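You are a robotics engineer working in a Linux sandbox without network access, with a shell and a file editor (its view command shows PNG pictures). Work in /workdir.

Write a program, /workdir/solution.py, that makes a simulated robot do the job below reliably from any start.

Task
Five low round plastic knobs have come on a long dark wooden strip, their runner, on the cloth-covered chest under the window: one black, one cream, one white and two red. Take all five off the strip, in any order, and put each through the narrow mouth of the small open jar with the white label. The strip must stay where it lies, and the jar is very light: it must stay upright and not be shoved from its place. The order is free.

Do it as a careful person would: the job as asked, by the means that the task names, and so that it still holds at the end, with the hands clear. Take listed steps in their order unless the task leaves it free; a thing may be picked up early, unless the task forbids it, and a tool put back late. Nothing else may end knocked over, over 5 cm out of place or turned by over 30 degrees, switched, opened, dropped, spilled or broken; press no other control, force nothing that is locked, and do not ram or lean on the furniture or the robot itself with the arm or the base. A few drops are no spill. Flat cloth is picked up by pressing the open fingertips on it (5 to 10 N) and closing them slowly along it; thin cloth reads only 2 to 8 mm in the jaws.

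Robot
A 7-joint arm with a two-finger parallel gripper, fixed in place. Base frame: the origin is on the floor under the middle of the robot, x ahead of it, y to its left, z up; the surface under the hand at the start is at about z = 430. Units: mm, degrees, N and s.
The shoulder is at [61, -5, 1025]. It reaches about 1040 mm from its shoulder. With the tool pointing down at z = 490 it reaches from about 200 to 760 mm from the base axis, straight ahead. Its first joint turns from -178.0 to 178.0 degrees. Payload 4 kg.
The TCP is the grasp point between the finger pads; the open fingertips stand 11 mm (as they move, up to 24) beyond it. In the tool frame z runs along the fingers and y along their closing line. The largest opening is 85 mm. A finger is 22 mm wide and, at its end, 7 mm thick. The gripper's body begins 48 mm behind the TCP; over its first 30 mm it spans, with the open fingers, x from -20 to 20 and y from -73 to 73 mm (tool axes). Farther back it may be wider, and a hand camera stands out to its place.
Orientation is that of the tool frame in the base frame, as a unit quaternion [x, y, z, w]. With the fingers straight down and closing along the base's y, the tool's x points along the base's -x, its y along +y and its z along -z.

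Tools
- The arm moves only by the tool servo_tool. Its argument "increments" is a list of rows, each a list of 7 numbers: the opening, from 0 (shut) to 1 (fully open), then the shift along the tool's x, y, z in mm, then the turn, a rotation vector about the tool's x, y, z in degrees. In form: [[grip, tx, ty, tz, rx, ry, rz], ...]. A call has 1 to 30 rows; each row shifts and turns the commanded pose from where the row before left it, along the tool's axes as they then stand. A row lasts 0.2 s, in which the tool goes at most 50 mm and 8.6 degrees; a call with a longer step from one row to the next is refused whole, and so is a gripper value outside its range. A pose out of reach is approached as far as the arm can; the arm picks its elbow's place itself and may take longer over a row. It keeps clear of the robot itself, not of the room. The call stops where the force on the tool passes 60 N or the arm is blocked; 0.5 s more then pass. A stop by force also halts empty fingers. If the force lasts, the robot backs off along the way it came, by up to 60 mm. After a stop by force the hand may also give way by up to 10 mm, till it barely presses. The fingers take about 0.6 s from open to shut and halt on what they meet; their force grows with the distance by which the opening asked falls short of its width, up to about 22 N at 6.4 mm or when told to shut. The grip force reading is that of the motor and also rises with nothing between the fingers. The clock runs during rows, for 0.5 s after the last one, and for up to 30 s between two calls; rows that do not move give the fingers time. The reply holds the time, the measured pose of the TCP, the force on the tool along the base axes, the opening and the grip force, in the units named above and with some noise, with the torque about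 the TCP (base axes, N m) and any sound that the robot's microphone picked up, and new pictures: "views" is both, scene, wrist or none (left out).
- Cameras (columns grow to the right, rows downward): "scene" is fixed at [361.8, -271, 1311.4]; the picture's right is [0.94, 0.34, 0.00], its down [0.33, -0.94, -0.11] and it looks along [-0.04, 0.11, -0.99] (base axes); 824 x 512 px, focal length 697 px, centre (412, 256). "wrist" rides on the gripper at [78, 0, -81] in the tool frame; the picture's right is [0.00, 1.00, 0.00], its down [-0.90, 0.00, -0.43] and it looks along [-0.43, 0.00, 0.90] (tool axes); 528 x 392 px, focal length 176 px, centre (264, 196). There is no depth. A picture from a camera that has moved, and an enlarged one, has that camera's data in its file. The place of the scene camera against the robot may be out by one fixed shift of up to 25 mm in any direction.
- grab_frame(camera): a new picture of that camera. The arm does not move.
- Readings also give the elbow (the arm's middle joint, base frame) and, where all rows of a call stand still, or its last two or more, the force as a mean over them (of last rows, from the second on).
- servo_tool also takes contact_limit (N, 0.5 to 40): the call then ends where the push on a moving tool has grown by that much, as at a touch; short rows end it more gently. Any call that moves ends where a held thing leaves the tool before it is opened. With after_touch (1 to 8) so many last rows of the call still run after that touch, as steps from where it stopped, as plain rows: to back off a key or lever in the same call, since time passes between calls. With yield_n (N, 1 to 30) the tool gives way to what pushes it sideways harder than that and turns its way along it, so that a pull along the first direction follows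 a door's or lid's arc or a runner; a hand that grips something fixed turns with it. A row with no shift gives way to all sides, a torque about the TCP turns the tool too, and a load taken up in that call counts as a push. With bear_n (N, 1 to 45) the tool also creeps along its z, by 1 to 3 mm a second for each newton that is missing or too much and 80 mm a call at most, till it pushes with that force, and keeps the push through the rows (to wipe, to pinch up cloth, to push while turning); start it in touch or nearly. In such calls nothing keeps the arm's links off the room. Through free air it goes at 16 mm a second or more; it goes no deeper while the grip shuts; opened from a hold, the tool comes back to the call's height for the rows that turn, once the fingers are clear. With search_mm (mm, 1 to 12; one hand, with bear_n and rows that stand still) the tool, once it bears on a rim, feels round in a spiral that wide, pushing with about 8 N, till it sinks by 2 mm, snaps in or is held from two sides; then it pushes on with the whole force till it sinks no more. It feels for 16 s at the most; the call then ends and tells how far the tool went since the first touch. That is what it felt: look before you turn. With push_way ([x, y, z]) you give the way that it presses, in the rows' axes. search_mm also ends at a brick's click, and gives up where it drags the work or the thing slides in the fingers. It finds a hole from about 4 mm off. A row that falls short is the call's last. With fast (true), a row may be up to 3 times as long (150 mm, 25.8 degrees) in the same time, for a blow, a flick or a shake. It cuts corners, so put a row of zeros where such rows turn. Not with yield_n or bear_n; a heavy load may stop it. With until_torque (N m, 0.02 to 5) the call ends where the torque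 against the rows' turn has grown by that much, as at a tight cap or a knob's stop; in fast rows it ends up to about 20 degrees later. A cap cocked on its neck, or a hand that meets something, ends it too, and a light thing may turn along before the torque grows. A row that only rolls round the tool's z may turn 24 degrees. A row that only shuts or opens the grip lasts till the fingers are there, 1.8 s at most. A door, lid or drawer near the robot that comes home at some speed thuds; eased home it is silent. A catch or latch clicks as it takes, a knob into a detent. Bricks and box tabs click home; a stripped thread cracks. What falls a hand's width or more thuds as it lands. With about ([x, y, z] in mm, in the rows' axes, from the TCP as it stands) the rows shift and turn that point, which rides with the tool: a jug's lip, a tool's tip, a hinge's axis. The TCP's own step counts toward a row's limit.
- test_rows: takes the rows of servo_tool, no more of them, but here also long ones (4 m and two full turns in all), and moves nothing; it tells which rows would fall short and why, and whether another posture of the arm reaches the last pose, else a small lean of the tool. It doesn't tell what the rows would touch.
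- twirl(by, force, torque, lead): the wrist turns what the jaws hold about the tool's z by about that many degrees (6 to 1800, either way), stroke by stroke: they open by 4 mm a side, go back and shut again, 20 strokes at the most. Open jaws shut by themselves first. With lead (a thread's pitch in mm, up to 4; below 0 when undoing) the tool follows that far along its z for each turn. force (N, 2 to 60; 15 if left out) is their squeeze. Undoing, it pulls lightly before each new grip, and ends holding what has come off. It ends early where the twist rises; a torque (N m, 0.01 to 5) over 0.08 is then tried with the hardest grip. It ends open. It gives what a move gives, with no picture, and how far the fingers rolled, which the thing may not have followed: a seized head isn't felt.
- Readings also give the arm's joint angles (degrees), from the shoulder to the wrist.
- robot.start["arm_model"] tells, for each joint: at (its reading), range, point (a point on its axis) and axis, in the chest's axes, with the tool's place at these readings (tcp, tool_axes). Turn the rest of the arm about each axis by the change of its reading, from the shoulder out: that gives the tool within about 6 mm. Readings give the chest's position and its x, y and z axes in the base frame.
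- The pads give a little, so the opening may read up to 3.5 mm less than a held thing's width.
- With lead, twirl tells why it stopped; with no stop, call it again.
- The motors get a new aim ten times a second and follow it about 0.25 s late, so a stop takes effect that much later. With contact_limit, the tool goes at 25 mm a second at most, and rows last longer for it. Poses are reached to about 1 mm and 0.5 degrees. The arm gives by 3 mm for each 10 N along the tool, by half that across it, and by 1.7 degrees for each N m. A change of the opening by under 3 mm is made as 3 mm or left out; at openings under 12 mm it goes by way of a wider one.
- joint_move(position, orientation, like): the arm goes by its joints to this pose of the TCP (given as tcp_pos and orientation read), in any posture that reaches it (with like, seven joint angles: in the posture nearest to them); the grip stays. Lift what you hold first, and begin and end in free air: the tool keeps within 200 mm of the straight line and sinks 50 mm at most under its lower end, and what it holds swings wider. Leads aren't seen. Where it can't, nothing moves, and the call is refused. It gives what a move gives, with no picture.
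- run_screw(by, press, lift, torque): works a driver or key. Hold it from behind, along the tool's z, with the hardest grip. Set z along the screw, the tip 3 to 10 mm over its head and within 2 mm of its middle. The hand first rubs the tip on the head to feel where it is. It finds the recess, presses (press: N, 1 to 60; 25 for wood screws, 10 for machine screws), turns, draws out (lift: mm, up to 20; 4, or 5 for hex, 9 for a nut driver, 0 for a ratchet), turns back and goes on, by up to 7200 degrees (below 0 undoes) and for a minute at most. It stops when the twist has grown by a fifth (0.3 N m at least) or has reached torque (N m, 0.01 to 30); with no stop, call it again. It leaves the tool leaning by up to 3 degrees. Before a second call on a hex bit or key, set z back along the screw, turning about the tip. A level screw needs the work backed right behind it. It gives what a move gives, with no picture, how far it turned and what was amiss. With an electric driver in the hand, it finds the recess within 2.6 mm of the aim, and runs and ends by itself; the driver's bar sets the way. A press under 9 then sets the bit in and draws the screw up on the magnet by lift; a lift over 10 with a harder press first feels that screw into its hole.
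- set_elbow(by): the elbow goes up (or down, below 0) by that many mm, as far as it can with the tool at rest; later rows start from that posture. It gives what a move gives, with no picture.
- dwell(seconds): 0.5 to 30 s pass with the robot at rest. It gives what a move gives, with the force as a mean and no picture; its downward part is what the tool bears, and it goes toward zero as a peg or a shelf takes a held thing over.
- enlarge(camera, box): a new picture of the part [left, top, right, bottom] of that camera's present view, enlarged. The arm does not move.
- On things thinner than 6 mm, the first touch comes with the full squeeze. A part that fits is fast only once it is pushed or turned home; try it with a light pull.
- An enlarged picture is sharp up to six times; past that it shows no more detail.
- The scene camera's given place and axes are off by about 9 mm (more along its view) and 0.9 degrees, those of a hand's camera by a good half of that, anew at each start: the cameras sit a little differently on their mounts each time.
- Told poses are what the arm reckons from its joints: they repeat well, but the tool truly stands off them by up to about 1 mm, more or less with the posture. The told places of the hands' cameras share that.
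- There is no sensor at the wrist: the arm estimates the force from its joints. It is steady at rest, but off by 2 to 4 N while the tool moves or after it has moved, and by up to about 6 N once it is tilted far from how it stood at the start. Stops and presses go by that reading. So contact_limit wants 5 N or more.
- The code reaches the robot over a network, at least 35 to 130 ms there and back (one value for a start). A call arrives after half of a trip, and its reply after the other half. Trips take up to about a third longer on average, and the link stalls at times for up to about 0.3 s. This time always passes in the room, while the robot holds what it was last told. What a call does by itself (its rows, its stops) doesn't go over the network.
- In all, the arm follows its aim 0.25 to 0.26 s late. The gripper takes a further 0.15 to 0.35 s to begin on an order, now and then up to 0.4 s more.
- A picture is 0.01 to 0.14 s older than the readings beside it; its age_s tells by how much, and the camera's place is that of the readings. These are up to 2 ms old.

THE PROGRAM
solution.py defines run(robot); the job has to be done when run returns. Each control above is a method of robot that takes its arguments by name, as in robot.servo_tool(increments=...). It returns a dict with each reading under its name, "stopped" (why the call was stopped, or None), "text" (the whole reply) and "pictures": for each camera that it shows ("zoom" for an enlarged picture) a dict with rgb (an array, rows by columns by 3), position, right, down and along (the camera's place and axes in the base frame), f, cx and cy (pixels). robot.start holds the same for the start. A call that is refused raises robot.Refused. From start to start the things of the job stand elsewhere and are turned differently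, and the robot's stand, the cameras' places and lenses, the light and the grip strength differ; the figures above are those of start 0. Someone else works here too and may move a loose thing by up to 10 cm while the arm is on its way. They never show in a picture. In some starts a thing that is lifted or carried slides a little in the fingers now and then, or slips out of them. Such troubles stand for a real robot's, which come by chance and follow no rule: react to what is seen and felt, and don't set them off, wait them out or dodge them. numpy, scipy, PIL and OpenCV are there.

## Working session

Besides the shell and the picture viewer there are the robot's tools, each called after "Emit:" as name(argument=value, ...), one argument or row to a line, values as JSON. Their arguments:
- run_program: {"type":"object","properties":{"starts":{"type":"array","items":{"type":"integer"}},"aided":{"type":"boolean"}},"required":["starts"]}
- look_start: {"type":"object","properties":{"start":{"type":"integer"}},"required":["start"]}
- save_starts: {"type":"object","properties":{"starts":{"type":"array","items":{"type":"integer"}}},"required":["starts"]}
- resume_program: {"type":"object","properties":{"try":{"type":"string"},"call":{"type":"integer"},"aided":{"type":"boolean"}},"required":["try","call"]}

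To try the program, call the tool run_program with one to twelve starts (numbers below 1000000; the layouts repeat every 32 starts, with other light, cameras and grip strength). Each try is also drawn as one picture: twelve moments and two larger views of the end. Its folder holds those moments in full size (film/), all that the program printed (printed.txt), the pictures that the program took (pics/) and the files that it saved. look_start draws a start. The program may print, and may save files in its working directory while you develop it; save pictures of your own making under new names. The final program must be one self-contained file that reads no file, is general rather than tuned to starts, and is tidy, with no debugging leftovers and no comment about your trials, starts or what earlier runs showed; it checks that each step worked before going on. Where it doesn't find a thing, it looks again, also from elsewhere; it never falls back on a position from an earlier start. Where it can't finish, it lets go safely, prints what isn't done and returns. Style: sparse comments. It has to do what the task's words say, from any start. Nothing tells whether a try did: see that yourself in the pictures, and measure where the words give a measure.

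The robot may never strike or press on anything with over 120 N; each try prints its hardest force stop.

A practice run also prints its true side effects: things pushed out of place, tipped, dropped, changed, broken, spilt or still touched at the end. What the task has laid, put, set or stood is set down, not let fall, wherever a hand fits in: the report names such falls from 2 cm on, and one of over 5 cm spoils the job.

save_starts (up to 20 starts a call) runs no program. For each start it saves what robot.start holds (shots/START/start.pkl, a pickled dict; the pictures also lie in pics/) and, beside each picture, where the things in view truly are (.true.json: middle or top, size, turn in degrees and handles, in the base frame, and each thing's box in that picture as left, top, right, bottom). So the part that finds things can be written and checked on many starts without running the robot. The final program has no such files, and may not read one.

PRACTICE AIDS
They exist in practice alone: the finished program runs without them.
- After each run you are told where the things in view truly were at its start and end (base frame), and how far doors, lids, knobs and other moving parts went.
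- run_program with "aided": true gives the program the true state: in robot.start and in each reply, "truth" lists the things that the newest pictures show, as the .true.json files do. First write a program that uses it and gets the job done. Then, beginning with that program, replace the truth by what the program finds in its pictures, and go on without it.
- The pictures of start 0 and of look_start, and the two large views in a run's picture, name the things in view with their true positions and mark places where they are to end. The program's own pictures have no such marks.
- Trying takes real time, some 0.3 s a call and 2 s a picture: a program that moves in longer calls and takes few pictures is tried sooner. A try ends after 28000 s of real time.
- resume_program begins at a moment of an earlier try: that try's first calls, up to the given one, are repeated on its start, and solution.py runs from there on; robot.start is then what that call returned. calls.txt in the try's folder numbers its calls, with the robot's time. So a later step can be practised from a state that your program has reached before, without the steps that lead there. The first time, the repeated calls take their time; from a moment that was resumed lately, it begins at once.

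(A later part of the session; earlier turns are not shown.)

View /workdir/ends18.png

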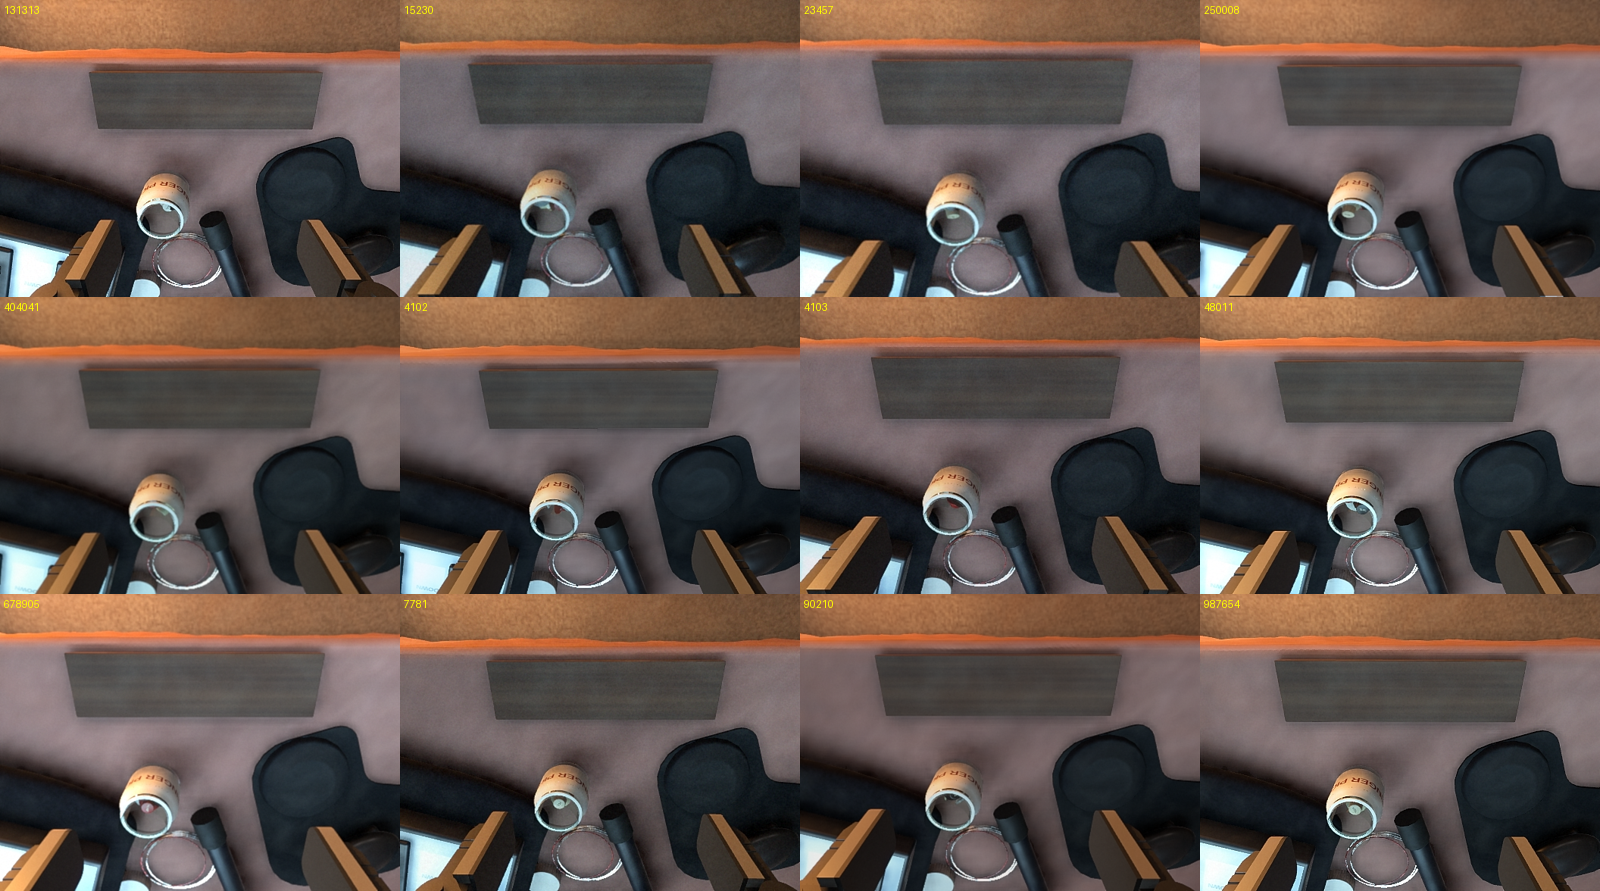

